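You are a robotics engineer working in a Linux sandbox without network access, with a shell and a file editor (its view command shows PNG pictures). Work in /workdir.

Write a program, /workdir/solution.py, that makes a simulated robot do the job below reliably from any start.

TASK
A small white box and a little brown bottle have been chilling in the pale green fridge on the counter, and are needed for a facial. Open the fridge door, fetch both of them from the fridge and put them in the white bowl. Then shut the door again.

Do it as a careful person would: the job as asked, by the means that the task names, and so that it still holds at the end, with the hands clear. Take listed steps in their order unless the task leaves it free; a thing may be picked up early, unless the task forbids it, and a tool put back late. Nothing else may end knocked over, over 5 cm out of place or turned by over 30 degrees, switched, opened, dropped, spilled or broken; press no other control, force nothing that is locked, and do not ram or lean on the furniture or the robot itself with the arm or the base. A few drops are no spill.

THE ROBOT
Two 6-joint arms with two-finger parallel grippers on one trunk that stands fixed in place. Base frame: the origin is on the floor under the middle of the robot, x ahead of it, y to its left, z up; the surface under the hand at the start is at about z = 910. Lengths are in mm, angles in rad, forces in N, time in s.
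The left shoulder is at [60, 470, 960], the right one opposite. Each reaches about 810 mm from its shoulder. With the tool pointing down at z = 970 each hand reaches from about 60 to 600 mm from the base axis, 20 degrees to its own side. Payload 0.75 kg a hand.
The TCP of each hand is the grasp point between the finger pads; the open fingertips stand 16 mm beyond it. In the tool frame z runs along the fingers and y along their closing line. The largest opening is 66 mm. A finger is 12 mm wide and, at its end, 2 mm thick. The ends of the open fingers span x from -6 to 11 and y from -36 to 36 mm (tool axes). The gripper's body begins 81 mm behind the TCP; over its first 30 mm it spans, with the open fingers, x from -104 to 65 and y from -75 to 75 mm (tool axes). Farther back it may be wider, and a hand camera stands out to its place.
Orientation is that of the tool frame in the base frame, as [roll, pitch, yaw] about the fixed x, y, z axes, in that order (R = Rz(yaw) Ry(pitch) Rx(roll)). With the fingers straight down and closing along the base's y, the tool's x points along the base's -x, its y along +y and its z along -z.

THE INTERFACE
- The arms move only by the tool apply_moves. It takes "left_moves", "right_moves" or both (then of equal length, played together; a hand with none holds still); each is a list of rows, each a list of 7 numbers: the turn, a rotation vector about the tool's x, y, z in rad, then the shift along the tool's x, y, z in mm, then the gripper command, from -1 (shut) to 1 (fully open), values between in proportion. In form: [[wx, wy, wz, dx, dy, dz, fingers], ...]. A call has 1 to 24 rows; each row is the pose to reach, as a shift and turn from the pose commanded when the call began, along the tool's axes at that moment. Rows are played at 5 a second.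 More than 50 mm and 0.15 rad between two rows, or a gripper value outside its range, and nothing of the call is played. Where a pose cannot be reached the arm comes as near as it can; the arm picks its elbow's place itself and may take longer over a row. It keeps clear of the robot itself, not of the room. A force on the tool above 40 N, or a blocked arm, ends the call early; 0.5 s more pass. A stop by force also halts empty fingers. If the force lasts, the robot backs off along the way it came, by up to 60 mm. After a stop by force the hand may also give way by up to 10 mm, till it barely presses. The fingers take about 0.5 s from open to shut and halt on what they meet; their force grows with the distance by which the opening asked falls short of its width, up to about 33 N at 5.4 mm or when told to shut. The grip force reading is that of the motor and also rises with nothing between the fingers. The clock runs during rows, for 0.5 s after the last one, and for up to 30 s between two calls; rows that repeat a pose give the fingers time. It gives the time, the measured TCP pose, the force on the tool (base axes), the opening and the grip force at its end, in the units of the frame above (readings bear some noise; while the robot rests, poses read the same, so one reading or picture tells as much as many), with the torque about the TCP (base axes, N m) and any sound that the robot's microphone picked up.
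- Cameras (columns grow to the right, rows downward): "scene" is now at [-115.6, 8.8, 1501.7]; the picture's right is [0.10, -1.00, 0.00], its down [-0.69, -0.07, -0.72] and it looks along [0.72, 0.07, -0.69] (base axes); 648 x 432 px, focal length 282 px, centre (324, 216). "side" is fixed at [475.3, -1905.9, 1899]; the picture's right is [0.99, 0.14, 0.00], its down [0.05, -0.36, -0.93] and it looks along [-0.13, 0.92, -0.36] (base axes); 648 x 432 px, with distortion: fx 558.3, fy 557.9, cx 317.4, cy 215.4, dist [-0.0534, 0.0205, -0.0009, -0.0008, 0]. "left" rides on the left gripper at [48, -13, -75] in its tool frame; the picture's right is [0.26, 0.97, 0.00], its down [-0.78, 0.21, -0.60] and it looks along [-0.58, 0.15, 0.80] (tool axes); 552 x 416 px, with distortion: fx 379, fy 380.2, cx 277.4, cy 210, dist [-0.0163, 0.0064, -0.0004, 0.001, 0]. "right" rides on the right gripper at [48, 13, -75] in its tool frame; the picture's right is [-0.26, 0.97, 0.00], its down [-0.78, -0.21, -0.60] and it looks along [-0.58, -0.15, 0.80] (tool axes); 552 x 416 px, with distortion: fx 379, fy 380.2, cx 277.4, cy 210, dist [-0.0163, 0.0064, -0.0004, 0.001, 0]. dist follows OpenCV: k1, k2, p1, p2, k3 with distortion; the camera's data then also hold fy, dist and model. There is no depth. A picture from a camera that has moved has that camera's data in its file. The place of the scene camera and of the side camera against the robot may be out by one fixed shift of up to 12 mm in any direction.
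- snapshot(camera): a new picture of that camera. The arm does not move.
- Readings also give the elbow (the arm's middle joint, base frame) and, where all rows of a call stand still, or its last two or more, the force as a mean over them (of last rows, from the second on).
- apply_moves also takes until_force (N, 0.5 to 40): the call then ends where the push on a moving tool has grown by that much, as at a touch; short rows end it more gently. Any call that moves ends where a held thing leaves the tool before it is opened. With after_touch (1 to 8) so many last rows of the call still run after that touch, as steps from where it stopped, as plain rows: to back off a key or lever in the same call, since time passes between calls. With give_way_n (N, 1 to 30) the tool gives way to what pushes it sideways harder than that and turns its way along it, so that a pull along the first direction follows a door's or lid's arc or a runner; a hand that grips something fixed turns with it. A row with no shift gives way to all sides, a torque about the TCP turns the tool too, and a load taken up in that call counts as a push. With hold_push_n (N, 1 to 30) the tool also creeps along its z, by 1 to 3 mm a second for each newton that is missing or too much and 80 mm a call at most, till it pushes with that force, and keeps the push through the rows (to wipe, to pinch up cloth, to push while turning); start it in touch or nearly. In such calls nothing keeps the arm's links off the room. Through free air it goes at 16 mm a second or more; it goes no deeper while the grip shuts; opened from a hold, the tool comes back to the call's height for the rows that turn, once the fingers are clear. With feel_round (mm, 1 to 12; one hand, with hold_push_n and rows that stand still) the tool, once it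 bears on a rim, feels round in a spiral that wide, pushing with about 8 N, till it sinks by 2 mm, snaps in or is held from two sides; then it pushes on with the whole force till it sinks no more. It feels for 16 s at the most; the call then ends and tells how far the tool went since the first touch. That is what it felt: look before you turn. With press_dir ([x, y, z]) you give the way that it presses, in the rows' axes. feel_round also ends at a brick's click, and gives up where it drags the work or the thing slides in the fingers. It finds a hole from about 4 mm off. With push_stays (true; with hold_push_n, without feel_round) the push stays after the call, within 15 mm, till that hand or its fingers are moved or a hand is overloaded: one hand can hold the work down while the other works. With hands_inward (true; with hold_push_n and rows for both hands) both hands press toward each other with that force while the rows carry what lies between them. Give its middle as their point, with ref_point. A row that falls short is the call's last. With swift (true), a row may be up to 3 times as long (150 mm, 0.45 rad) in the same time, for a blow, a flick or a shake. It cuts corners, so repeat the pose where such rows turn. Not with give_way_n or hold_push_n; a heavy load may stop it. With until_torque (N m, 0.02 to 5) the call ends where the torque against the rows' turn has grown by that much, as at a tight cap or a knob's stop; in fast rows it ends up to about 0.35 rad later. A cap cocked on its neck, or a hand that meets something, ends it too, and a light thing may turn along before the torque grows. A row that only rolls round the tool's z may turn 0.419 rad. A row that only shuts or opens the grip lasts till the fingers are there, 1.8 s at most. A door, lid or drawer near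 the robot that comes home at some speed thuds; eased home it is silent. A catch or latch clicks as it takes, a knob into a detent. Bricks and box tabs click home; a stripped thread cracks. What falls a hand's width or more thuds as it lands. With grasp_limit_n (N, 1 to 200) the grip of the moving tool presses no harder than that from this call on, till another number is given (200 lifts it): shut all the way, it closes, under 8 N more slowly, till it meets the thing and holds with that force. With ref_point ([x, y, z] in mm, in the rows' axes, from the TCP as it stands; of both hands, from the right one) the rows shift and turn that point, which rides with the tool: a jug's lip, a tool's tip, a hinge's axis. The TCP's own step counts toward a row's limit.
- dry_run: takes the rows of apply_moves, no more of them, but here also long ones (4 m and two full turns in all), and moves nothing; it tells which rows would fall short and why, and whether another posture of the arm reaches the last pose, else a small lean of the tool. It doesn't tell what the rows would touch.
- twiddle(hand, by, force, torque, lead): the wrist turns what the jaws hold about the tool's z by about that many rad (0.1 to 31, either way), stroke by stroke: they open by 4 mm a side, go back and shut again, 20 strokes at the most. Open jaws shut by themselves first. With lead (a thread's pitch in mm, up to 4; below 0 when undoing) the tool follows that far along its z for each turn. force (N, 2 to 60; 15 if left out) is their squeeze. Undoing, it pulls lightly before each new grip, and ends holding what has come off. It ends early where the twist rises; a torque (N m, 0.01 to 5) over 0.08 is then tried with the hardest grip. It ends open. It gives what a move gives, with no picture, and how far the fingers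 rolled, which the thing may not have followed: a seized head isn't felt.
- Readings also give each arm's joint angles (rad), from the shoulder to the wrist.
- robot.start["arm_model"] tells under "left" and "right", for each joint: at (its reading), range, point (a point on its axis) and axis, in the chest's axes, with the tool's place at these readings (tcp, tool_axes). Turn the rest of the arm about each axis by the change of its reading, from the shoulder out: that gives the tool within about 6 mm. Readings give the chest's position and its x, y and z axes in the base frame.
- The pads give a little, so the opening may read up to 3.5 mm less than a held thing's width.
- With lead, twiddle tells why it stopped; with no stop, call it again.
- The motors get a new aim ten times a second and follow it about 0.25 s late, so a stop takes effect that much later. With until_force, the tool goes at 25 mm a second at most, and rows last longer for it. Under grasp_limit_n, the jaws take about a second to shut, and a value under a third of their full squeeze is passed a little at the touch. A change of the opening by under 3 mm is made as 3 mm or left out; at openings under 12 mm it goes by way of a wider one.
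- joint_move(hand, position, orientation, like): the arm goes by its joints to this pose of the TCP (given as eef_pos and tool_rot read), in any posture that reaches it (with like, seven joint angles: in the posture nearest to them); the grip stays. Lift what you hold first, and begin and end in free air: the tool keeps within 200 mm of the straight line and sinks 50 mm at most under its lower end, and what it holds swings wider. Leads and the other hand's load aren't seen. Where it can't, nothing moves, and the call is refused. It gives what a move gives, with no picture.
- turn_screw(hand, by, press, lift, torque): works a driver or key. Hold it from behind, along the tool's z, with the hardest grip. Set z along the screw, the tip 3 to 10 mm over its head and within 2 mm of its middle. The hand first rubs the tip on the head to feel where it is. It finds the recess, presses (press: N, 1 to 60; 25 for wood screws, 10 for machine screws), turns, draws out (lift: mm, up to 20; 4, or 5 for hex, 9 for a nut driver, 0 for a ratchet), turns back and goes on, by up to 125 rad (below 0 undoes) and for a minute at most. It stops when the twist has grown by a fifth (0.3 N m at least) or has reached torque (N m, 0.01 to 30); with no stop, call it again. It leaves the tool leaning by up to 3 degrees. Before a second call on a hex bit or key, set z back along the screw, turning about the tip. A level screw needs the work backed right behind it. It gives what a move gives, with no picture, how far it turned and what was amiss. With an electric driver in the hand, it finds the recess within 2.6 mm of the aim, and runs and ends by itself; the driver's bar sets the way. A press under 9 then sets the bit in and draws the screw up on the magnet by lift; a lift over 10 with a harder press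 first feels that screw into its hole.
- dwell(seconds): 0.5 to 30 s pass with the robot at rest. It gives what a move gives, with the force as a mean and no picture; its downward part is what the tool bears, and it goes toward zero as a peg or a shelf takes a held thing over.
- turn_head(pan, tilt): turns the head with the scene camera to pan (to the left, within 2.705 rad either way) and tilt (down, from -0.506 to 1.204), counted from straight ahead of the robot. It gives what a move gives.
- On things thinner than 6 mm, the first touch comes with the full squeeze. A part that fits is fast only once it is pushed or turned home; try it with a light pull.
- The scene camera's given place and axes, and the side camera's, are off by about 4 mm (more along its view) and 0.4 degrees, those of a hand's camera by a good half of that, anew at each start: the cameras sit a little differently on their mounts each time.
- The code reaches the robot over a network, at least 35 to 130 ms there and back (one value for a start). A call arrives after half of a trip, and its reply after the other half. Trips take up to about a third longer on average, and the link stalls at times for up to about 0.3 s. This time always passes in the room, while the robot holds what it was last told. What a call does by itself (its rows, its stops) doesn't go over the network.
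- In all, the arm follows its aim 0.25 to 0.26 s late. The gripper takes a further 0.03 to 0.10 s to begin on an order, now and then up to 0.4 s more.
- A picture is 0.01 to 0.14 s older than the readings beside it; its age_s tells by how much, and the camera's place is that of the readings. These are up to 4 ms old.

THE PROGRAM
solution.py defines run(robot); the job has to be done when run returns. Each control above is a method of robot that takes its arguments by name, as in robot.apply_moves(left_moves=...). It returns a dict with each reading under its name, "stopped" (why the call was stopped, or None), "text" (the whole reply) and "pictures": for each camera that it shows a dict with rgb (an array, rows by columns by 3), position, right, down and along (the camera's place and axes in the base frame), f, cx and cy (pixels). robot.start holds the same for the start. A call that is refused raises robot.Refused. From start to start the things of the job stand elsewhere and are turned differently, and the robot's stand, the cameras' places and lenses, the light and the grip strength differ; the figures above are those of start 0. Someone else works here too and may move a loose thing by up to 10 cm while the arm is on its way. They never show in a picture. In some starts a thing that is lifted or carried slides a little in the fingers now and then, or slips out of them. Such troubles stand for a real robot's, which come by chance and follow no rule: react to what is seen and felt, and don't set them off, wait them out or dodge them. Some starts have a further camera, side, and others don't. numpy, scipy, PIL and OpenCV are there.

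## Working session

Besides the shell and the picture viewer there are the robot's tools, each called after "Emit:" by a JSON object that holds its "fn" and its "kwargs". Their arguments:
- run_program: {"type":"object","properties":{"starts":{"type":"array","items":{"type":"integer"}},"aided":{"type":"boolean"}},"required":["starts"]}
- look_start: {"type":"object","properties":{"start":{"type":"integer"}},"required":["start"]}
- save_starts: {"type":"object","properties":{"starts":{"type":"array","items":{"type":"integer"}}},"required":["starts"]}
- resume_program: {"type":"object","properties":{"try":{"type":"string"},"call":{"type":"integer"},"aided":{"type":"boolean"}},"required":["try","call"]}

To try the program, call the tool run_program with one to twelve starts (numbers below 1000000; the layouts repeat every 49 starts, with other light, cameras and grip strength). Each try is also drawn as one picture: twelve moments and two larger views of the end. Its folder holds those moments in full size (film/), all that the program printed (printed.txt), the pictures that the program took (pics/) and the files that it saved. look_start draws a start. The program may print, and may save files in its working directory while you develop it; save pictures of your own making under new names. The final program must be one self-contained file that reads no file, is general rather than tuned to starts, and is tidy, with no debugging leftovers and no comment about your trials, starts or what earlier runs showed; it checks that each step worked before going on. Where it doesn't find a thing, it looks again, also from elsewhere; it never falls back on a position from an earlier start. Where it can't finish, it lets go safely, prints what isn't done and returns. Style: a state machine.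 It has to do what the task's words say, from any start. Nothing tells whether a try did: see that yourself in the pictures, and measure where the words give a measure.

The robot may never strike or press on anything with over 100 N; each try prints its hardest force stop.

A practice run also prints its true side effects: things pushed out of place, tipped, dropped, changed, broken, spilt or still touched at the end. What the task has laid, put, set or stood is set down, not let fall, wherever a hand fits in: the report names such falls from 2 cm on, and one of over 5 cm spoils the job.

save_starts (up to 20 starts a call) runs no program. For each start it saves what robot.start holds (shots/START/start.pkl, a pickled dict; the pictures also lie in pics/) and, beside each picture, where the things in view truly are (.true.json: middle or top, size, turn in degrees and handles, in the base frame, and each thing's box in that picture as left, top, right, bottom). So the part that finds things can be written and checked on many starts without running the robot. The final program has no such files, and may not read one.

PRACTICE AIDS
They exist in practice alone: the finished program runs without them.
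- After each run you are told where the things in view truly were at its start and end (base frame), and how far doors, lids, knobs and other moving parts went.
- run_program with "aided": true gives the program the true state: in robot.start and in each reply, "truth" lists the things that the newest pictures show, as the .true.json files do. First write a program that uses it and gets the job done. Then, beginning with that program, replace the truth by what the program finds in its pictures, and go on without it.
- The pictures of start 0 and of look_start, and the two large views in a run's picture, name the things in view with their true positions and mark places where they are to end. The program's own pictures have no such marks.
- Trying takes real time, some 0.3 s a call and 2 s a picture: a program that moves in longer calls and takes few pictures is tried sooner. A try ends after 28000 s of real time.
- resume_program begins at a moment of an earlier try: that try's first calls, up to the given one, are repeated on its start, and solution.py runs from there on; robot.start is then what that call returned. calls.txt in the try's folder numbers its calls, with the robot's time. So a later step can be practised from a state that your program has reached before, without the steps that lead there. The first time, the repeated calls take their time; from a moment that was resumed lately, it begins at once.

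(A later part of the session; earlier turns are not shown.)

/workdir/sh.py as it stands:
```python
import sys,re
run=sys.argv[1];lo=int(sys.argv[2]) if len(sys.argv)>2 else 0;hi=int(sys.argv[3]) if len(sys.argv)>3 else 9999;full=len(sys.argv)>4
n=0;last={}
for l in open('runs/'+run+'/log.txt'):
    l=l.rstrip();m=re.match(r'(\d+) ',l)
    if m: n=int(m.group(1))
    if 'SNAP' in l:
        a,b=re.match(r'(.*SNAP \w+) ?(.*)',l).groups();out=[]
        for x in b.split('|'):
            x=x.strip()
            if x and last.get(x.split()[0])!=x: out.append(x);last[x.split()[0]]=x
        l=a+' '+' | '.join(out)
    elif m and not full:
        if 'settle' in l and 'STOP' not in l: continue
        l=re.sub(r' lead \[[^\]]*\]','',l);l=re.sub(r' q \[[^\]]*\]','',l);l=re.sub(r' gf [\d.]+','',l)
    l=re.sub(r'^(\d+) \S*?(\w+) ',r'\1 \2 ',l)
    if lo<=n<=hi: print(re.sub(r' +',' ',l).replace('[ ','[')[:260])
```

View /workdir/m.png

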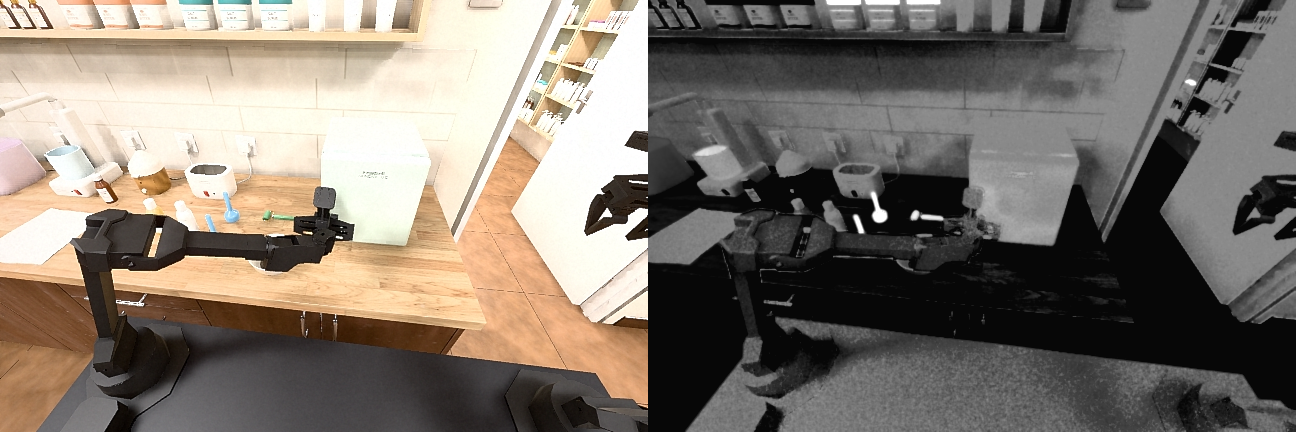

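Emit:
{"fn": "run_program", "kwargs": {"starts": [102,118,108,142,124,146,115,117,138,110,127,106], "aided": true}}

```text
start 102: the program ran to its end; ended at 235 s after 195 calls; force stops 0; side effects: none; picture: runs/027_start102/film.png
truly, at the start (base frame, mm): skincare fridge door middle [513.0, 51.0, 1070.0], turned to 0.0 degrees (shut 0.0, open 115.0); manicure soak bowl middle [412.0, 376.0, 938.0], turned 51.0 degrees; jade roller middle [600.0, 333.0, 918.0], turned 180.0 degrees; cooling globe middle [450.0, 510.0, 972.0], turned 90.0 degrees; skincare fridge middle [670.0, 50.0, 1065.0], turned -90.0 degrees; jade roller stone middle [600.0, 395.0, 921.0], turned to 1.6 degrees (shut 0.0, open 360.0)
truly, at the end (base frame, mm): skincare fridge door middle [513.0, 51.0, 1070.0], turned to 0.0 degrees (shut 0.0, open 115.0); lavender oil bottle middle [433.0, 378.0, 960.0], turned -106.0 degrees; manicure soak bowl middle [412.0, 376.0, 938.0], turned 51.0 degrees; eye gel box middle [391.0, 369.0, 966.0], turned 102.0 degrees; cooling globe middle [450.0, 510.0, 972.0], turned 90.0 degrees; coconut oil bottle middle [480.0, 610.0, 979.0], turned -90.0 degrees; cooling globe middle [570.0, 510.0, 972.0], turned 90.0 degrees; almond oil bottle middle [480.0, 710.0, 979.0], turned -90.0 degrees; jade roller stone middle [600.0, 395.0, 921.0], turned to 1.6 degrees (shut 0.0, open 360.0)
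truly, parts that move: skincare fridge door turns from 0 (shut) to 115 (open) degrees: 0 at the start, 0 to 93.8 on the way, 0 at the end; jade roller stone turns from 0 (shut) to 360 (open) degrees: 1.6 at the start, 1.6 to 1.6 on the way, 1.6 at the end; massage oil warmer power switch turns from -10 (shut) to 10 (open) degrees: -10 at the start, -10 to -10 on the way, -10 at the end
lift: the bottle slipped out of the fingers
Both are in the bowl and the door is shut.

start 118: the program ran to its end; ended at 208 s after 213 calls; force stops 0; side effects: none; picture: runs/027_start118/film.png
truly, at the start (base frame, mm): skincare fridge door middle [513.0, 1.0, 1070.0], turned to 0.0 degrees (shut 0.0, open 115.0); manicure soak bowl middle [365.0, 318.0, 938.0], turned -35.0 degrees; cooling globe middle [450.0, 460.0, 972.0], turned 90.0 degrees; jade roller middle [600.0, 283.0, 918.0], turned 180.0 degrees; jade roller stone middle [600.0, 345.0, 921.0], turned to 1.6 degrees (shut 0.0, open 360.0); skincare fridge middle [670.0, 0.0, 1065.0], turned -90.0 degrees; cooling globe middle [570.0, 460.0, 972.0], turned 90.0 degrees
truly, at the end (base frame, mm): skincare fridge door middle [529.0, 4.0, 1070.0], turned to 0.0 degrees (shut 0.0, open 115.0); manicure soak bowl middle [365.0, 318.0, 938.0], turned -35.0 degrees; cooling globe middle [450.0, 460.0, 972.0], turned 90.0 degrees; coconut oil bottle middle [480.0, 560.0, 979.0], turned -90.0 degrees; almond oil bottle middle [480.0, 660.0, 979.0], turned -90.0 degrees; cooling globe middle [570.0, 460.0, 972.0], turned 90.0 degrees; jade roller stone middle [600.0, 345.0, 921.0], turned to 1.6 degrees (shut 0.0, open 360.0)
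truly, parts that move: skincare fridge door turns from 0 (shut) to 115 (open) degrees: 0 at the start, 0 to 0.1 on the way, 0 at the end; jade roller stone turns from 0 (shut) to 360 (open) degrees: 1.6 at the start, 1.6 to 1.6 on the way, 1.6 at the end
open_door: the handle is not between the fingers
open_door: the handle is not between the fingers
open_door: the handle is not between the fingers
open_door: the handle is not between the fingers
shut_door: the door has not clicked shut
Not done: the bottle is not in the bowl; the box is not in the bowl; the door may not be shut

start 108: the program ran to its end; ended at 177 s after 151 calls; force stops 0; side effects: none; picture: runs/027_start108/film.png
truly, at the start (base frame, mm): skincare fridge door middle [463.0, -149.0, 1070.0], turned to 0.0 degrees (shut 0.0, open 115.0); manicure soak bowl middle [345.0, 131.0, 938.0], turned 146.0 degrees; eye gel box middle [500.0, -170.0, 1010.0], turned 90.0 degrees; almond oil bottle middle [430.0, 510.0, 979.0], turned -90.0 degrees; coconut oil bottle middle [430.0, 410.0, 979.0], turned -90.0 degrees; cooling globe middle [400.0, 310.0, 972.0], turned 90.0 degrees; teal wax pot middle [400.0, 630.0, 954.0], turned 90.0 degrees; skincare fridge power switch middle [530.0, -289.0, 960.0], turned to -10.0 degrees (shut -10.0, open 10.0); cooling globe middle [520.0, 310.0, 972.0], turned 90.0 degrees; skincare fridge middle [620.0, -150.0, 1065.0], turned -90.0 degrees; massage oil warmer power switch middle [626.0, 455.0, 945.0], turned to -10.0 degrees (shut -10.0, open 10.0); massage oil warmer middle [680.0, 450.0, 965.0], turned -90.0 degrees
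truly, at the end (base frame, mm): skincare fridge door middle [453.0, -152.0, 1070.0], turned to 0.0 degrees (shut 0.0, open 115.0); lavender oil bottle middle [391.0, 113.0, 963.0], turned 75.0 degrees; manicure soak bowl middle [350.0, 129.0, 938.0], turned 146.0 degrees; eye gel box middle [320.0, 135.0, 960.0], turned 69.0 degrees; coconut oil bottle middle [430.0, 410.0, 979.0], turned -90.0 degrees; almond oil bottle middle [430.0, 510.0, 979.0], turned -90.0 degrees; cooling globe middle [400.0, 310.0, 972.0], turned 90.0 degrees; teal wax pot middle [400.0, 630.0, 954.0], turned 90.0 degrees; skincare fridge power switch middle [511.0, -296.0, 960.0], turned to -10.0 degrees (shut -10.0, open 10.0); cooling globe middle [520.0, 310.0, 972.0], turned 90.0 degrees
truly, parts that move: skincare fridge door turns from 0 (shut) to 115 (open) degrees: 0 at the start, 0 to 103.5 on the way, 0 at the end; skincare fridge power switch turns from -10 (shut) to 10 (open) degrees: -10 at the start, -10 to -10 on the way, -10 at the end; massage oil warmer power switch turns from -10 (shut) to 10 (open) degrees: -10 at the start, -10 to -10 on the way, -10 at the end; jade roller stone turns from 0 (shut) to 360 (open) degrees: 1.6 at the start, 1.6 to 1.6 on the way, 1.6 at the end
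Both are in the bowl and the door is shut.

start 142: the program ran to its end; ended at 198 s after 163 calls; force stops 12, the hardest at 40 N; side effects: none; picture: runs/027_start142/film.png
truly, at the start (base frame, mm): skincare fridge door middle [513.0, -99.0, 1070.0], turned to 0.0 degrees (shut 0.0, open 115.0); manicure soak bowl middle [376.0, 141.0, 938.0], turned -4.0 degrees; coconut oil bottle middle [480.0, 460.0, 979.0], turned -90.0 degrees; almond oil bottle middle [480.0, 560.0, 979.0], turned -90.0 degrees; cooling globe middle [450.0, 360.0, 972.0], turned 90.0 degrees; teal wax pot middle [450.0, 680.0, 954.0], turned 90.0 degrees; cooling globe middle [570.0, 360.0, 972.0], turned 90.0 degrees; massage oil warmer power switch middle [676.0, 505.0, 945.0], turned to -10.0 degrees (shut -10.0, open 10.0); jade roller stone middle [600.0, 245.0, 921.0], turned to 1.6 degrees (shut 0.0, open 360.0)
truly, at the end (base frame, mm): skincare fridge door middle [512.0, -105.0, 1070.0], turned to 0.0 degrees (shut 0.0, open 115.0); lavender oil bottle middle [404.0, 135.0, 960.0], turned 90.0 degrees; manicure soak bowl middle [376.0, 141.0, 938.0], turned -4.0 degrees; eye gel box middle [362.0, 145.0, 966.0], turned 114.0 degrees; coconut oil bottle middle [480.0, 460.0, 979.0], turned -90.0 degrees; cooling globe middle [450.0, 360.0, 972.0], turned 90.0 degrees; almond oil bottle middle [480.0, 560.0, 979.0], turned -90.0 degrees; teal wax pot middle [450.0, 680.0, 954.0], turned 90.0 degrees; cooling globe middle [570.0, 360.0, 972.0], turned 90.0 degrees
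truly, parts that move: skincare fridge door turns from 0 (shut) to 115 (open) degrees: 0 at the start, 0 to 97.1 on the way, 0 at the end; massage oil warmer power switch turns from -10 (shut) to 10 (open) degrees: -10 at the start, -10 to -10 on the way, -10 at the end; jade roller stone turns from 0 (shut) to 360 (open) degrees: 1.6 at the start, 1.6 to 1.6 on the way, 1.6 at the end; skincare fridge power switch turns from -10 (shut) to 10 (open) degrees: -10 at the start, -10 to -10 on the way, -10 at the end
lift: the left arm was stopped: stopped in row 3 (left hand): the force on the tool passed its limit at 40 N (the readings are from after the stop); the commanded pose is now the measured one
lift: the left arm was stopped: stopped in row 1 (left hand): the force on the tool passed its limit at 40 N (the readings are from after the stop); the commanded pose is now the measured one
Both are in the bowl and the door is shut.

start 124: the program ran to its end; ended at 203 s after 177 calls; force stops 0; side effects: soak bowl was pushed out of place; picture: runs/027_start124/film.png
truly, at the start (base frame, mm): skincare fridge door middle [563.0, 51.0, 1070.0], turned to 0.0 degrees (shut 0.0, open 115.0); manicure soak bowl middle [487.0, 214.0, 938.0], turned 103.0 degrees; cooling globe middle [500.0, 510.0, 972.0], turned 90.0 degrees
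truly, at the end (base frame, mm): skincare fridge door middle [562.0, 51.0, 1070.0], turned to 0.0 degrees (shut 0.0, open 115.0); lavender oil bottle middle [484.0, 265.0, 960.0], turned 104.0 degrees; manicure soak bowl middle [467.0, 262.0, 938.0], turned 100.0 degrees; eye gel box middle [446.0, 262.0, 966.0], turned 93.0 degrees; cooling globe middle [500.0, 510.0, 972.0], turned 90.0 degrees; coconut oil bottle middle [530.0, 610.0, 979.0], turned -90.0 degrees; almond oil bottle middle [530.0, 710.0, 979.0], turned -90.0 degrees; cooling globe middle [620.0, 510.0, 972.0], turned 90.0 degrees
truly, parts that move: skincare fridge door turns from 0 (shut) to 115 (open) degrees: 0 at the start, 0 to 96.6 on the way, 0 at the end; jade roller stone turns from 0 (shut) to 360 (open) degrees: 1.6 at the start, 1.6 to 1.6 on the way, 1.6 at the end; skincare fridge power switch turns from -10 (shut) to 10 (open) degrees: -10 at the start, -10 to -10 on the way, -10 at the end
Both are in the bowl and the door is shut.

start 146: the program ran to its end; ended at 211 s after 175 calls; force stops 0; side effects: none; picture: runs/027_start146/film.png
truly, at the start (base frame, mm): skincare fridge door middle [563.0, 51.0, 1070.0], turned to 0.0 degrees (shut 0.0, open 115.0); manicure soak bowl middle [463.0, 212.0, 938.0], turned -107.0 degrees
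truly, at the end (base frame, mm): skincare fridge door middle [562.0, 52.0, 1070.0], turned to 0.0 degrees (shut 0.0, open 115.0); lavender oil bottle middle [457.0, 246.0, 961.0], turned 103.0 degrees; manicure soak bowl middle [438.0, 251.0, 938.0], turned -115.0 degrees; eye gel box middle [423.0, 252.0, 966.0], turned 83.0 degrees; cooling globe middle [500.0, 510.0, 972.0], turned 90.0 degrees; coconut oil bottle middle [530.0, 610.0, 979.0], turned -90.0 degrees; almond oil bottle middle [530.0, 710.0, 979.0], turned -90.0 degrees; cooling globe middle [620.0, 510.0, 972.0], turned 90.0 degrees
truly, parts that move: skincare fridge door turns from 0 (shut) to 115 (open) degrees: 0 at the start, 0 to 96.2 on the way, 0 at the end; jade roller stone turns from 0 (shut) to 360 (open) degrees: 1.6 at the start, 1.6 to 1.6 on the way, 1.6 at the end
Both are in the bowl and the door is shut.

start 115: the program ran to its end; ended at 232 s after 195 calls; force stops 0; side effects: none; picture: runs/027_start115/film.png
truly, at the start (base frame, mm): skincare fridge door middle [563.0, 1.0, 1070.0], turned to 0.0 degrees (shut 0.0, open 115.0); manicure soak bowl middle [404.0, 213.0, 938.0], turned 94.0 degrees; skincare fridge power switch middle [630.0, -139.0, 960.0], turned to -10.0 degrees (shut -10.0, open 10.0)
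truly, at the end (base frame, mm): skincare fridge door middle [562.0, 1.0, 1070.0], turned to 0.0 degrees (shut 0.0, open 115.0); lavender oil bottle middle [424.0, 208.0, 960.0], turned 93.0 degrees; manicure soak bowl middle [404.0, 213.0, 938.0], turned 94.0 degrees; eye gel box middle [381.0, 217.0, 966.0], turned 79.0 degrees; cooling globe middle [500.0, 460.0, 972.0], turned 90.0 degrees; coconut oil bottle middle [530.0, 560.0, 979.0], turned -90.0 degrees; almond oil bottle middle [530.0, 660.0, 979.0], turned -90.0 degrees; cooling globe middle [620.0, 460.0, 972.0], turned 90.0 degrees
truly, parts that move: skincare fridge door turns from 0 (shut) to 115 (open) degrees: 0 at the start, 0 to 94.7 on the way, 0 at the end; skincare fridge power switch turns from -10 (shut) to 10 (open) degrees: -10 at the start, -10 to -10 on the way, -10 at the end; jade roller stone turns from 0 (shut) to 360 (open) degrees: 1.6 at the start, 1.6 to 1.6 on the way, 1.6 at the end
open_door: the handle is not between the fingers
Both are in the bowl and the door is shut.

start 117: the program ran to its end; ended at 193 s after 167 calls; force stops 0; side effects: none; picture: runs/027_start117/film.png
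truly, at the start (base frame, mm): skincare fridge door middle [463.0, 51.0, 1070.0], turned to 0.0 degrees (shut 0.0, open 115.0); manicure soak bowl middle [385.0, 372.0, 938.0], turned 128.0 degrees; cooling globe middle [400.0, 510.0, 972.0], turned 90.0 degrees; jade roller middle [550.0, 333.0, 918.0], turned 180.0 degrees; jade roller stone middle [550.0, 395.0, 921.0], turned to 1.6 degrees (shut 0.0, open 360.0); skincare fridge middle [620.0, 50.0, 1065.0], turned -90.0 degrees; cooling globe middle [520.0, 510.0, 972.0], turned 90.0 degrees
truly, at the end (base frame, mm): skincare fridge door middle [463.0, 51.0, 1070.0], turned to 0.0 degrees (shut 0.0, open 115.0); lavender oil bottle middle [403.0, 375.0, 960.0], turned 117.0 degrees; manicure soak bowl middle [385.0, 372.0, 938.0], turned 128.0 degrees; eye gel box middle [369.0, 369.0, 966.0], turned 101.0 degrees; cooling globe middle [400.0, 510.0, 972.0], turned 90.0 degrees; coconut oil bottle middle [430.0, 610.0, 979.0], turned -90.0 degrees; cooling globe middle [520.0, 510.0, 972.0], turned 90.0 degrees; almond oil bottle middle [430.0, 710.0, 979.0], turned -90.0 degrees; jade roller stone middle [550.0, 395.0, 921.0], turned to 1.6 degrees (shut 0.0, open 360.0); jade roller middle [550.0, 333.0, 918.0], turned 180.0 degrees
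truly, parts that move: skincare fridge door turns from 0 (shut) to 115 (open) degrees: 0 at the start, 0 to 94.8 on the way, 0 at the end; jade roller stone turns from 0 (shut) to 360 (open) degrees: 1.6 at the start, 1.6 to 1.6 on the way, 1.6 at the end; massage oil warmer power switch turns from -10 (shut) to 10 (open) degrees: -10 at the start, -10 to -10 on the way, -10 at the end
Both are in the bowl and the door is shut.

start 138: the program ran to its end; ended at 208 s after 179 calls; force stops 4, the hardest at 41 N; side effects: none; picture: runs/027_start138/film.png
truly, at the start (base frame, mm): skincare fridge door middle [563.0, 51.0, 1070.0], turned to 0.0 degrees (shut 0.0, open 115.0); manicure soak bowl middle [482.0, 227.0, 938.0], turned 106.0 degrees; cooling globe middle [500.0, 510.0, 972.0], turned 90.0 degrees
truly, at the end (base frame, mm): skincare fridge door middle [416.0, -81.0, 1070.0], turned to 94.8 degrees (shut 0.0, open 115.0); lavender oil bottle middle [489.0, 252.0, 960.0], turned 109.0 degrees; manicure soak bowl middle [478.0, 251.0, 938.0], turned 107.0 degrees; eye gel box middle [454.0, 257.0, 966.0], turned 80.0 degrees; cooling globe middle [500.0, 510.0, 972.0], turned 90.0 degrees; coconut oil bottle middle [530.0, 610.0, 979.0], turned -90.0 degrees; almond oil bottle middle [530.0, 710.0, 979.0], turned -90.0 degrees; cooling globe middle [620.0, 510.0, 972.0], turned 90.0 degrees
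truly, parts that move: skincare fridge door turns from 0 (shut) to 115 (open) degrees: 0 at the start, 0 to 94.9 on the way, 94.8 at the end; jade roller stone turns from 0 (shut) to 360 (open) degrees: 1.6 at the start, 1.6 to 1.6 on the way, 1.6 at the end; skincare fridge power switch turns from -10 (shut) to 10 (open) degrees: -10 at the start, -10 to -10 on the way, -10 at the end
clear_way: the left arm was stopped: stopped in row 3 (left hand): the force on the tool passed its limit at 40 N (the readings are from after the stop); the commanded pose is now the measured one
clear_way: the left arm was stopped: stopped in row 4 (left hand): the force on the tool passed its limit at 40 N (the readings are from after the stop); the commanded pose is now the measured one
clear_way: the left arm was stopped: stopped in row 4 (left hand): the force on the tool passed its limit at 41 N (the readings are from after the stop); the commanded pose is now the measured one
clear_way: the left arm was stopped: stopped in row 4 (left hand): the force on the tool passed its limit at 40 N (the readings are from after the stop); the commanded pose is now the measured one
Not done: the door may not be shut

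start 110: the program ran to its end; ended at 165 s after 144 calls; force stops 0; side effects: none; picture: runs/027_start110/film.png
truly, at the start (base frame, mm): skincare fridge door middle [463.0, -49.0, 1070.0], turned to 0.0 degrees (shut 0.0, open 115.0); manicure soak bowl middle [350.0, 212.0, 938.0], turned -34.0 degrees; coconut oil bottle middle [430.0, 510.0, 979.0], turned -90.0 degrees; cooling globe middle [400.0, 410.0, 972.0], turned 90.0 degrees; almond oil bottle middle [430.0, 610.0, 979.0], turned -90.0 degrees; cooling globe middle [520.0, 410.0, 972.0], turned 90.0 degrees; skincare fridge power switch middle [530.0, -189.0, 960.0], turned to -10.0 degrees (shut -10.0, open 10.0); teal wax pot middle [400.0, 730.0, 954.0], turned 90.0 degrees; skincare fridge middle [620.0, -50.0, 1065.0], turned -90.0 degrees; jade roller stone middle [550.0, 295.0, 921.0], turned to 1.6 degrees (shut 0.0, open 360.0); massage oil warmer power switch middle [626.0, 555.0, 945.0], turned to -10.0 degrees (shut -10.0, open 10.0); jade roller middle [550.0, 233.0, 918.0], turned 180.0 degrees; massage oil warmer middle [680.0, 550.0, 965.0], turned -90.0 degrees
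truly, at the end (base frame, mm): skincare fridge door middle [461.0, -51.0, 1070.0], turned to 0.0 degrees (shut 0.0, open 115.0); lavender oil bottle middle [371.0, 204.0, 960.0], turned 94.0 degrees; manicure soak bowl middle [350.0, 212.0, 938.0], turned -34.0 degrees; eye gel box middle [339.0, 215.0, 966.0], turned 81.0 degrees; coconut oil bottle middle [430.0, 510.0, 979.0], turned -90.0 degrees; cooling globe middle [400.0, 410.0, 972.0], turned 90.0 degrees; almond oil bottle middle [430.0, 610.0, 979.0], turned -90.0 degrees; cooling globe middle [520.0, 410.0, 972.0], turned 90.0 degrees; teal wax pot middle [400.0, 730.0, 954.0], turned 90.0 degrees; jade roller stone middle [550.0, 295.0, 921.0], turned to 1.6 degrees (shut 0.0, open 360.0); skincare fridge power switch middle [529.0, -191.0, 960.0], turned to -10.0 degrees (shut -10.0, open 10.0)
truly, parts that move: skincare fridge door turns from 0 (shut) to 115 (open) degrees: 0 at the start, 0 to 97.3 on the way, 0 at the end; skincare fridge power switch turns from -10 (shut) to 10 (open) degrees: -10 at the start, -10 to -10 on the way, -10 at the end; jade roller stone turns from 0 (shut) to 360 (open) degrees: 1.6 at the start, 1.6 to 1.6 on the way, 1.6 at the end; massage oil warmer power switch turns from -10 (shut) to 10 (open) degrees: -10 at the start, -10 to -10 on the way, -10 at the end
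Both are in the bowl and the door is shut.

start 127: the program ran to its end; ended at 174 s after 146 calls; force stops 2, the hardest at 40 N; side effects: none; picture: runs/027_start127/film.png
truly, at the start (base frame, mm): skincare fridge door middle [513.0, -99.0, 1070.0], turned to 0.0 degrees (shut 0.0, open 115.0); manicure soak bowl middle [405.0, 193.0, 938.0], turned -114.0 degrees; coconut oil bottle middle [480.0, 460.0, 979.0], turned -90.0 degrees; almond oil bottle middle [480.0, 560.0, 979.0], turned -90.0 degrees; cooling globe middle [450.0, 360.0, 972.0], turned 90.0 degrees; teal wax pot middle [450.0, 680.0, 954.0], turned 90.0 degrees; skincare fridge power switch middle [580.0, -239.0, 960.0], turned to -10.0 degrees (shut -10.0, open 10.0); cooling globe middle [570.0, 360.0, 972.0], turned 90.0 degrees; skincare fridge middle [670.0, -100.0, 1065.0], turned -90.0 degrees; massage oil warmer power switch middle [676.0, 505.0, 945.0], turned to -10.0 degrees (shut -10.0, open 10.0); jade roller stone middle [600.0, 245.0, 921.0], turned to 1.6 degrees (shut 0.0, open 360.0)
truly, at the end (base frame, mm): skincare fridge door middle [501.0, -73.0, 1070.0], turned to 0.0 degrees (shut 0.0, open 115.0); lavender oil bottle middle [426.0, 189.0, 961.0], turned 92.0 degrees; manicure soak bowl middle [405.0, 193.0, 938.0], turned -114.0 degrees; eye gel box middle [390.0, 194.0, 966.0], turned 102.0 degrees; coconut oil bottle middle [480.0, 460.0, 979.0], turned -90.0 degrees; cooling globe middle [450.0, 360.0, 972.0], turned 90.0 degrees; almond oil bottle middle [480.0, 560.0, 979.0], turned -90.0 degrees; teal wax pot middle [450.0, 680.0, 954.0], turned 90.0 degrees; cooling globe middle [570.0, 360.0, 972.0], turned 90.0 degrees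; skincare fridge power switch middle [546.0, -222.0, 960.0], turned to -10.0 degrees (shut -10.0, open 10.0)
truly, parts that move: skincare fridge door turns from 0 (shut) to 115 (open) degrees: 0 at the start, 0 to 111.5 on the way, 0 at the end; skincare fridge power switch turns from -10 (shut) to 10 (open) degrees: -10 at the start, -10 to -10 on the way, -10 at the end; massage oil warmer power switch turns from -10 (shut) to 10 (open) degrees: -10 at the start, -10 to -10 on the way, -10 at the end; jade roller stone turns from 0 (shut) to 360 (open) degrees: 1.6 at the start, 1.6 to 1.6 on the way, 1.6 at the end
open_door: the left arm was stopped: stopped in row 8 (left hand): the force on the tool passed its limit at 40 N (the readings are from after the stop); the commanded pose is now the measured one
Both are in the bowl and the door is shut.

start 106: the program ran to its end; ended at 173 s after 178 calls; force stops 0; side effects: none; picture: runs/027_start106/film.png
truly, at the start (base frame, mm): skincare fridge door middle [563.0, 51.0, 1070.0], turned to 0.0 degrees (shut 0.0, open 115.0); manicure soak bowl middle [520.0, 339.0, 938.0], turned 76.0 degrees
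truly, at the end (base frame, mm): skincare fridge door middle [561.0, 48.0, 1070.0], turned to 0.0 degrees (shut 0.0, open 115.0); manicure soak bowl middle [520.0, 339.0, 938.0], turned 76.0 degrees; cooling globe middle [500.0, 510.0, 972.0], turned 90.0 degrees; coconut oil bottle middle [530.0, 610.0, 979.0], turned -90.0 degrees; almond oil bottle middle [530.0, 710.0, 979.0], turned -90.0 degrees; cooling globe middle [620.0, 510.0, 972.0], turned 90.0 degrees
truly, parts that move: skincare fridge door turns from 0 (shut) to 115 (open) degrees: 0 at the start, 0 to 0.1 on the way, 0 at the end; jade roller stone turns from 0 (shut) to 360 (open) degrees: 1.6 at the start, 1.6 to 1.6 on the way, 1.6 at the end; massage oil warmer power switch turns from -10 (shut) to 10 (open) degrees: -10 at the start, -10 to -10 on the way, -10 at the end
open_door: the handle is not between the fingers
open_door: the handle is not between the fingers
open_door: the handle is not between the fingers
open_door: the handle is not between the fingers
Not done: the bottle is not in the bowl; the box is not in the bowl
```

```bash
cd /workdir && python3 sh.py 027_start118 10 45 | cut -c1-200; echo; python3 sh.py 027_start106 10 40 | cut -c1-200;  echo; python3 sh.py 027_start115 10 50 | cut -c1-200
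```

```text
10 travel l t11 at [279.5 299.2 1197.2] err [-0.5 -0.8 -2.8] F [0.5 7.3 -8.7] w 66.1
== clear_way
 lack -129.2
== open_door
11 joint_move l t13 at [259.5 449.3 1200.2] err [-20.5 149.3 0.2] F [-6.7 -0.7 -13. ] w 66.1
 far look 230 leeway 51
12 sight_handle l t16 at [228.7 129.3 1071.5] err [1.2 4.5 -5.4] F [0.1 12.6 -2.4] w 66.1
13 look SNAP left 
 handle far [-10.8 -36.7 -0.1] q0.96
14 sight_handle l t19 at [356.6 97.9 1094. ] err [-1.6 2.3 -5.1] F [-6.1 13.4 -1.4] w 66.1
16 look SNAP left fridge [670, 0, 1065] -90.0
 handle near [2.5 -24. 0.4] q0.70 shift [-10.7 -24. 0. ]
17 sight_handle l t21 at [396.2 104.1 1089. ] err [-0.3 1.2 0.2] F [-7.9 11.8 -2.2] w 66.1
18 look SNAP left 
 handle near [-1.3 -22.2 -0.2] q0.65 shift [-10.6 -21.8 0. ]
19 take_handle l t22 at [429.9 99.5 1078.1] err [-0.1 -0.9 -1.6] F [-9. 12.7 -1.2] w 31.9
20 take_handle l t24 at [452.1 97.1 1070.8] err [-1.8 0.1 -2.5] F [-9.7 12.3 -1.2] w 31.9
21 grip l t25 at [454.2 98. 1071.5] err [0.3 1. -1.8] F [-9. 8.7 1.1] w 11.8
 anchor [0.3 1. 0. ] shift [-10.4 -20.8 0. ] angle 0.0
22 overview SNAP scene door [513, 0, 1070] -0.0
 see_cabinet [713.8 4.4 910. ] -0.1 q0.14 s0.03
23 draw_steadily l t26 at [453.9 98.2 1071.4] err [1.2 -1.2 -1.9] F [3.5 -10.1 4.7] w 11.8
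 advance 0.3 R 9.5 T 4.9 draw 2.0 swivel 0.0
24 draw_steadily l t26 at [453.4 98.6 1071.4] err [1.9 -2. -1.9] F [7.6 -15. 4.1] w 11.8
 advance 0.8 R 15.8 T 5.7 draw 3.8 swivel 0.0
25 draw_steadily l t27 at [453.3 98.6 1071.5] err [3.9 -1.1 -1.8] F [9.3 -8.2 0.5] w 11.8
 advance 0.9 R 12.4 T -0.4 draw 4.7 swivel -0.2
26 draw_steadily l t28 at [453.1 98.7 1071.5] err [5. -2.2 -1.8] F [15.8 -16.9 4.1] w 11.8
 advance 1.1 R 23.1 T 1.4 draw 6.4 swivel -0.2
27 draw_steadily l t29 at [452.7 98.6 1071.5] err [6.1 -1. -1.8] F [17.3 -19.7 4.7] w 11.8
 advance 1.5 R 26.1 T 2.5 draw 6.6 swivel -0.4
28 draw_steadily l t30 at [452.7 98.6 1071.5] err [7.5 0.6 -1.8] F [15. -10.9 1.1] w 11.8
 advance 1.5 R 18.4 T -2.4 draw 6.5 swivel -0.7
29 draw_steadily l t30 at [452.5 98.5 1071.5] err [9.7 0.9 -1.8] F [22.5 -19.4 3.3] w 11.8
 advance 1.7 R 29.7 T -1.3 draw 8.0 swivel -0.9
30 draw_steadily l t31 at [452.2 98.5 1071.5] err [10.7 2.6 -1.8] F [25.1 -17. 2.7] w 11.8
 advance 2.0 R 29.9 T -4.9 draw 7.7 swivel -1.1
31 draw_steadily l t32 at [452.2 98.5 1071.5] err [12.1 4. -1.8] F [25.5 -21.6 4.6] w 11.8
 advance 2.0 R 33.4 T -1.8 draw 7.7 swivel -1.3
32 draw_steadily l t33 at [452.1 98.5 1071.5] err [13.2 5.7 -1.8] F [22.2 -10.9 0.6] w 11.8
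 advance 2.1 R 23.6 T -7.3 draw 7.4 swivel -1.5
33 draw_steadily l t34 at [451.4 98.5 1071.3] err [15. 6.1 -2. ] F [28.8 -18.8 3.7] w 11.8
 advance 2.8 R 33.8 T -6.1 draw 8.9 swivel -1.8
34 draw_steadily l t34 at [450.7 98.6 1071.2] err [15.8 7.7 -2.1] F [26.9 -13.1 0.4] w 11.8
 advance 3.5 R 28.6 T -8.9 draw 8.9 swivel -2.0
35 draw_steadily l t35 at [450.2 98.4 1071.2] err [17.4 8.3 -2.1] F [28.8 -15.4 2.2] w 11.8
 advance 4.0 R 31.5 T -8.6 draw 9.8 swivel -2.2
36 draw_steadily l t36 at [448.6 98.5 1070.9] err [17.5 9.5 -2.4] F [27.8 -17.5 1.2] w 12.0
 advance 5.6 R 32.2 T -6.4 draw 10.2 swivel -2.4
37 draw_steadily l t37 at [447.9 98.6 1070.9] err [18.6 10.8 -2.4] F [27.4 -12.9 -0.1] w 11.8
 advance 6.3 R 28.8 T -9.4 draw 10.5 swivel -2.6
38 draw_steadily l t38 at [446.2 98.6 1070.4] err [18.9 11.6 -2.9] F [28. -16.2 1.6] w 11.8
 advance 8.0 R 31.5 T -7.4 draw 11.3 swivel -2.9
39 draw_steadily l t38 at [445.7 98.6 1070.3] err [20.2 12.7 -3. ] F [28.3 -11.7 2.1] w 11.8
 advance 8.5 R 28.6 T -10.9 draw 11.8 swivel -3.1
40 draw_steadily l t39 at [444.3 98.3 1070.2] err [20.9 13.3 -3.1] F [28.3 -11.2 2.1] w 11.8
 advance 9.9 R 28.3 T -11.3 draw 12.6 swivel -3.3
41 draw_steadily l t40 at [443. 98.5 1069.8] err [21.6 14.3 -3.5] F [28.7 -13.8 1.7] w 11.8
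 advance 11.2 R 30.3 T -9.7 draw 13.4 swivel -3.5
42 draw_steadily l t41 at [441.1 97.4 1069.8] err [21.6 14.2 -3.5] F [28.9 -10.9 2.4] w 11.8
 advance 13.1 R 28.5 T -11.9 draw 13.9 swivel -3.8
43 draw_steadily l t42 at [423.8 83.5 1073. ] err [-0.3 1. -0.3] F [0.1 -0.2 -0.4] w 0.0 STOP stopped in row 1 (left hand): the held thing left the tool; the commanded pose is now the measured one
44 draw_steadily l t43 at [424.3 88.9 1077.4] err [0.5 0.3 4.1] F [-3. 9.6 -4.5] w 0.0
45 unlatch l t44 at [422. 93.4 1079.9] err [1.2 1.7 6.6] F [0.3 7.5 -2.2] w 0.0
!! open_door: the handle is not between the fingers
== regain_door

10 travel l t12 at [282.8 296.2 1194.5] err [2.8 -3.8 -5.5] F [0.9 -0.5 -8.9] w 66.0
== clear_way
 lack -79.5
== open_door
11 joint_move l t14 at [259.5 450.2 1200.4] err [-20.5 150.2 0.4] F [-5.3 -0.2 -12.9] w 66.0
 far look 230 leeway 44
12 sight_handle l t16 at [299.9 219.4 1071.6] err [-0.2 1.7 3.3] F [-0.6 -0.5 6.8] w 66.0
13 look SNAP left 
 handle far [16.4 23.8 -17.1] q0.78
14 sight_handle l t19 at [435.8 200.3 1095.6] err [-1.9 1.4 -3.5] F [-9.1 8.1 -3. ] w 66.0
16 look SNAP left 
 handle near [16.4 23.2 -6.6] q0.62 shift [16.4 23.2 0. ]
17 sight_handle l t21 at [475.4 193.8 1087.5] err [-0.5 1.1 -1.3] F [-10.4 8.6 -0.5] w 66.0
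18 look SNAP left 
 handle near [20.5 20.6 -4.2] q0.68 shift [16.2 20.9 0. ]
19 take_handle l t23 at [508.2 185.8 1077.6] err [-1. 0.2 -2.1] F [-10.6 9.1 -0.8] w 32.0
20 take_handle l t24 at [531.8 182.4 1071.6] err [-1.3 0.3 -1.7] F [-11.1 8. -0.4] w 32.0
21 grip l t25 at [532.7 181.1 1071.2] err [-0.4 -1. -2.1] F [-12.1 11.2 -0.1] w 11.7
 anchor [-0.4 -1. 0. ] shift [15.8 19.9 0. ] angle 0.0
22 overview SNAP scene door [563, 51, 1070] -0.0
 see_cabinet [697.4 50.3 910. ] -0.2 q0.70 s0.37
23 draw_steadily l t26 at [532.7 181.2 1071.2] err [1.7 -0.9 -2.1] F [4.2 -1.7 4. ] w 11.7
 advance 0.0 R 4.5 T -0.7 draw 2.0 swivel 0.0
24 draw_steadily l t27 at [532.5 181.4 1071.2] err [3.6 -2. -2.1] F [12.1 -8.2 4.1] w 11.7
 advance 0.2 R 14.6 T 0.7 draw 4.5 swivel 0.0
25 draw_steadily l t28 at [532.2 181.5 1071.2] err [4.8 -1.7 -2.1] F [20.3 -12.8 4.8] w 11.7
 advance 0.5 R 24.0 T 0.3 draw 5.6 swivel -0.1
26 draw_steadily l t28 at [532. 181.7 1071.3] err [5. -0.6 -2. ] F [18.4 -10.4 4.9] w 11.7
 advance 0.7 R 21.1 T -0.7 draw 5.4 swivel -0.2
27 draw_steadily l t29 at [531.9 181.7 1071.3] err [5.8 0. -2. ] F [22.5 -13.9 3.7] w 11.7
 advance 0.8 R 26.4 T 0.1 draw 5.9 swivel -0.3
28 draw_steadily l t30 at [531.8 181.7 1071.3] err [6.1 0.9 -2. ] F [20.2 -12.8 2.5] w 11.7
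 advance 0.9 R 23.9 T 0.4 draw 5.8 swivel -0.4
29 draw_steadily l t31 at [531.7 181.8 1071.3] err [7. 1.6 -2. ] F [21.4 -11. 2.1] w 11.7
 advance 1.0 R 24.0 T -1.8 draw 6.3 swivel -0.5
30 draw_steadily l t32 at [531.6 181.8 1071.4] err [8. 2. -1.9] F [25.5 -11.8 2.8] w 11.7
 advance 1.1 R 27.9 T -3.2 draw 7.1 swivel -0.6
31 draw_steadily l t32 at [531.3 182. 1071.3] err [8.5 2.9 -2. ] F [25.8 -11.6 1.7] w 11.8
 advance 1.4 R 28.1 T -3.6 draw 7.4 swivel -0.7
32 draw_steadily l t33 at [531.1 182. 1071.4] err [9.3 3.5 -1.9] F [28.4 -15.6 3. ] w 11.8
 advance 1.6 R 32.4 T -1.5 draw 7.9 swivel -0.8
33 draw_steadily l t34 at [531. 182.1 1071.3] err [9.8 4.4 -2. ] F [25.9 -12.8 2.1] w 11.7
 advance 1.7 R 28.8 T -2.6 draw 7.9 swivel -0.9
34 draw_steadily l t35 at [530.9 182.1 1071.3] err [10.9 4.8 -2. ] F [29.5 -13.6 3.6] w 11.7
 advance 1.8 R 32.3 T -3.8 draw 8.8 swivel -1.0
35 draw_steadily l t35 at [530.2 182. 1071.3] err [11.1 5.3 -2. ] F [29.8 -14. 3. ] w 11.8
 advance 2.5 R 32.7 T -3.6 draw 9.2 swivel -1.1
36 draw_steadily l t36 at [529.4 182.2 1071. ] err [11.1 6.1 -2.3] F [28.3 -15.8 2.2] w 11.9
 advance 3.3 R 32.4 T -1.3 draw 9.6 swivel -1.2
37 draw_steadily l t37 at [529.1 182.3 1070.9] err [11.7 6.8 -2.4] F [27.3 -12.6 2.1] w 11.7
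 advance 3.6 R 29.9 T -3.5 draw 10.0 swivel -1.3
38 draw_steadily l t38 at [527.9 182.5 1070.5] err [11.8 7.4 -2.8] F [30.2 -13.5 3.2] w 11.9
 advance 4.8 R 32.8 T -4.2 draw 10.8 swivel -1.5
39 draw_steadily l t39 at [527.7 182.5 1070.5] err [12.4 8.1 -2.8] F [30.3 -10.1 3.4] w 11.7
 advance 5.0 R 31.1 T -7.2 draw 11.2 swivel -1.6
40 draw_steadily l t39 at [527. 182.7 1070.4] err [12.7 8.8 -2.9] F [28.5 -8.4 2.5] w 11.8
 advance 5.7 R 28.7 T -7.7 draw 11.7 swivel -1.7

10 travel l t13 at [281.3 293.8 1194.3] err [1.3 -6.2 -5.7] F [0.9 -1.1 -9.3] w 65.9
== clear_way
 lack -28.8
== open_door
11 joint_move l t15 at [258.9 450.2 1200.6] err [-21.1 150.2 0.6] F [-6.8 -1.3 -14.1] w 65.9
 far look 230 leeway 50
12 sight_handle l t18 at [291.6 153.6 1077.2] err [-3.4 2.9 -2.4] F [-1.8 11.7 -4.2] w 65.9
13 look SNAP left 
 handle far [21.6 10.1 5.6] q0.92
14 sight_handle l t20 at [423.8 131.2 1094.9] err [-2.8 -0.1 -4.2] F [-7.9 12.5 -2.7] w 65.9
16 look SNAP left fridge [720, 0, 1065] -90.0
 handle near [23.8 3.3 3.6] q0.69 shift [20.9 3.6 0. ]
17 sight_handle l t23 at [463.9 119.3 1086.2] err [-0.2 -0.3 -2.6] F [-11.3 12.3 -2. ] w 65.9
19 look SNAP left 
 handle near [26.5 2.8 3.7] q0.78 shift [20.9 3.1 0. ]
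20 take_handle l t25 at [499.3 116.3 1080.5] err [1.7 1.7 0.8] F [-11.9 11.8 -2.1] w 31.9
23 take_handle l t28 at [517.6 110.8 1072.5] err [-3.9 -0.6 -0.8] F [-11.9 11.9 -1.2] w 31.9
24 grip l t30 at [519.5 111. 1072.8] err [-2. -0.4 -0.5] F [-11.5 8.9 0.6] w 11.8
 anchor [-2. -0.4 0. ] shift [18.9 2.7 0. ] angle 0.0
25 overview SNAP scene door [563, 1, 1070] -0.0
 see_cabinet [668.8 -0.4 910. ] 0.4 q0.57 s0.33
26 draw_steadily l t30 at [519.4 111.2 1072.8] err [1.5 -1. -0.5] F [9.9 -14.1 5.7] w 11.8
 advance 0.1 R 16.5 T 5.0 draw 2.0 swivel 0.0
27 draw_steadily l t31 at [519.3 111.2 1072.8] err [2.9 -0.1 -0.5] F [12.9 -12.1 4.9] w 11.8
 advance 0.2 R 17.6 T 1.6 draw 2.6 swivel -0.2
28 draw_steadily l t32 at [519.2 111.3 1072.9] err [4.3 1. -0.4] F [12.1 -10. 4.5] w 11.8
 advance 0.3 R 15.7 T 0.4 draw 3.2 swivel -0.3
29 draw_steadily l t33 at [519.1 111.4 1073. ] err [6.2 1.7 -0.3] F [16.8 -9.6 3.7] w 11.8
 advance 0.4 R 19.1 T -2.8 draw 4.4 swivel -0.5
30 draw_steadily l t34 at [519. 111.4 1073. ] err [7.8 2.5 -0.3] F [18.5 -15.9 4.7] w 11.8
 advance 0.5 R 24.4 T 1.1 draw 5.2 swivel -0.7
31 draw_steadily l t34 at [518.9 111.4 1073.1] err [8.9 3.7 -0.2] F [21.7 -14. 6. ] w 11.8
 advance 0.6 R 25.7 T -2.3 draw 5.4 swivel -0.8
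32 draw_steadily l t35 at [518.7 111.5 1073.1] err [10. 4.9 -0.2] F [21.2 -9.7 3. ] w 11.8
 advance 0.8 R 22.7 T -5.4 draw 5.7 swivel -1.0
33 draw_steadily l t36 at [518.4 111.7 1073. ] err [11.5 5.8 -0.3] F [26.4 -18.1 5.7] w 11.8
 advance 1.1 R 31.9 T -2.0 draw 6.6 swivel -1.2
34 draw_steadily l t37 at [518.3 111.7 1073. ] err [12.2 7.4 -0.3] F [23.2 -12.5 4.3] w 11.8
 advance 1.2 R 26.0 T -4.4 draw 6.3 swivel -1.3
35 draw_steadily l t38 at [518.2 111.7 1073. ] err [13.8 8.1 -0.3] F [28.3 -16.3 6.1] w 11.8
 advance 1.3 R 32.3 T -4.6 draw 7.1 swivel -1.5
36 draw_steadily l t38 at [517.2 111.7 1072.8] err [13.9 9.4 -0.5] F [27. -14.9 4.1] w 11.8
 advance 2.3 R 30.4 T -4.9 draw 7.2 swivel -1.7
37 draw_steadily l t39 at [517.1 111.7 1072.7] err [15.4 10.3 -0.6] F [26.3 -14.1 3.8] w 11.8
 advance 2.4 R 29.4 T -5.1 draw 7.8 swivel -1.8
38 draw_steadily l t40 at [516.8 111.7 1072.7] err [16.8 11.1 -0.6] F [30.1 -15.2 4.5] w 11.8
 advance 2.7 R 33.1 T -6.6 draw 8.6 swivel -2.0
39 draw_steadily l t41 at [515.8 111.9 1071.9] err [17.1 12.4 -1.4] F [27.9 -15.7 4.4] w 11.8
 advance 3.7 R 31.7 T -4.8 draw 8.9 swivel -2.2
40 draw_steadily l t42 at [515.7 111.9 1071.9] err [18.4 13.4 -1.4] F [28.3 -12.4 3.7] w 11.8
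 advance 3.8 R 29.9 T -7.7 draw 9.4 swivel -2.4
41 draw_steadily l t42 at [515.1 112.1 1071.9] err [19.5 14.4 -1.4] F [30.9 -13.7 3.3] w 11.8
 advance 4.4 R 32.8 T -8.2 draw 10.1 swivel -2.5
42 draw_steadily l t43 at [514.1 112. 1071.6] err [19.7 15.5 -1.7] F [27.4 -8. 2.1] w 11.8
 advance 5.4 R 26.5 T -10.6 draw 10.3 swivel -2.7
43 draw_steadily l t44 at [513.6 112.1 1071.4] err [21.2 16.1 -1.9] F [29.8 -14.2 4.8] w 11.8
 advance 5.9 R 32.2 T -7.2 draw 11.4 swivel -2.9
44 draw_steadily l t45 at [513. 112. 1071.3] err [22. 17.1 -2. ] F [27. -8. 3.] w 11.8
 advance 6.5 R 26.2 T -10.3 draw 11.7 swivel -3.0
45 draw_steadily l t46 at [510.9 112.5 1070.8] err [21.9 18.1 -2.5] F [28.5 -9. 4.1] w 12.0
 advance 8.6 R 28.0 T -10.5 draw 13.0 swivel -3.2
46 draw_steadily l t47 at [492.3 97.5 1070.6] err [0.4 2.1 -2.7] F [-0.3 1.5 -0.5] w 0.0 STOP stopped in row 1 (left hand): the held thing left the tool; the commanded pose is now the measured one
47 draw_steadily l t48 at [491.6 102.4 1072.2] err [1.5 0.9 -1.1] F [-2.2 5.2 -5.3] w 0.0
48 unlatch l t49 at [488.2 104.9 1076.3] err [2.1 0.4 3. ] F [-4.9 10.6 -5.4] w 0.0
!! open_door: the handle is not between the fingers
== regain_door
49 relax l t50 at [487.8 105.1 1076.7] err [-0.4 0.2 3.4] F [-7. 9.5 -4. ] w 0.0
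50 grip l t51 at [487.9 104.7 1077.8] err [-0.3 -0.2 4.5] F [-5.8 9.7 -3.8] w 35.9
```

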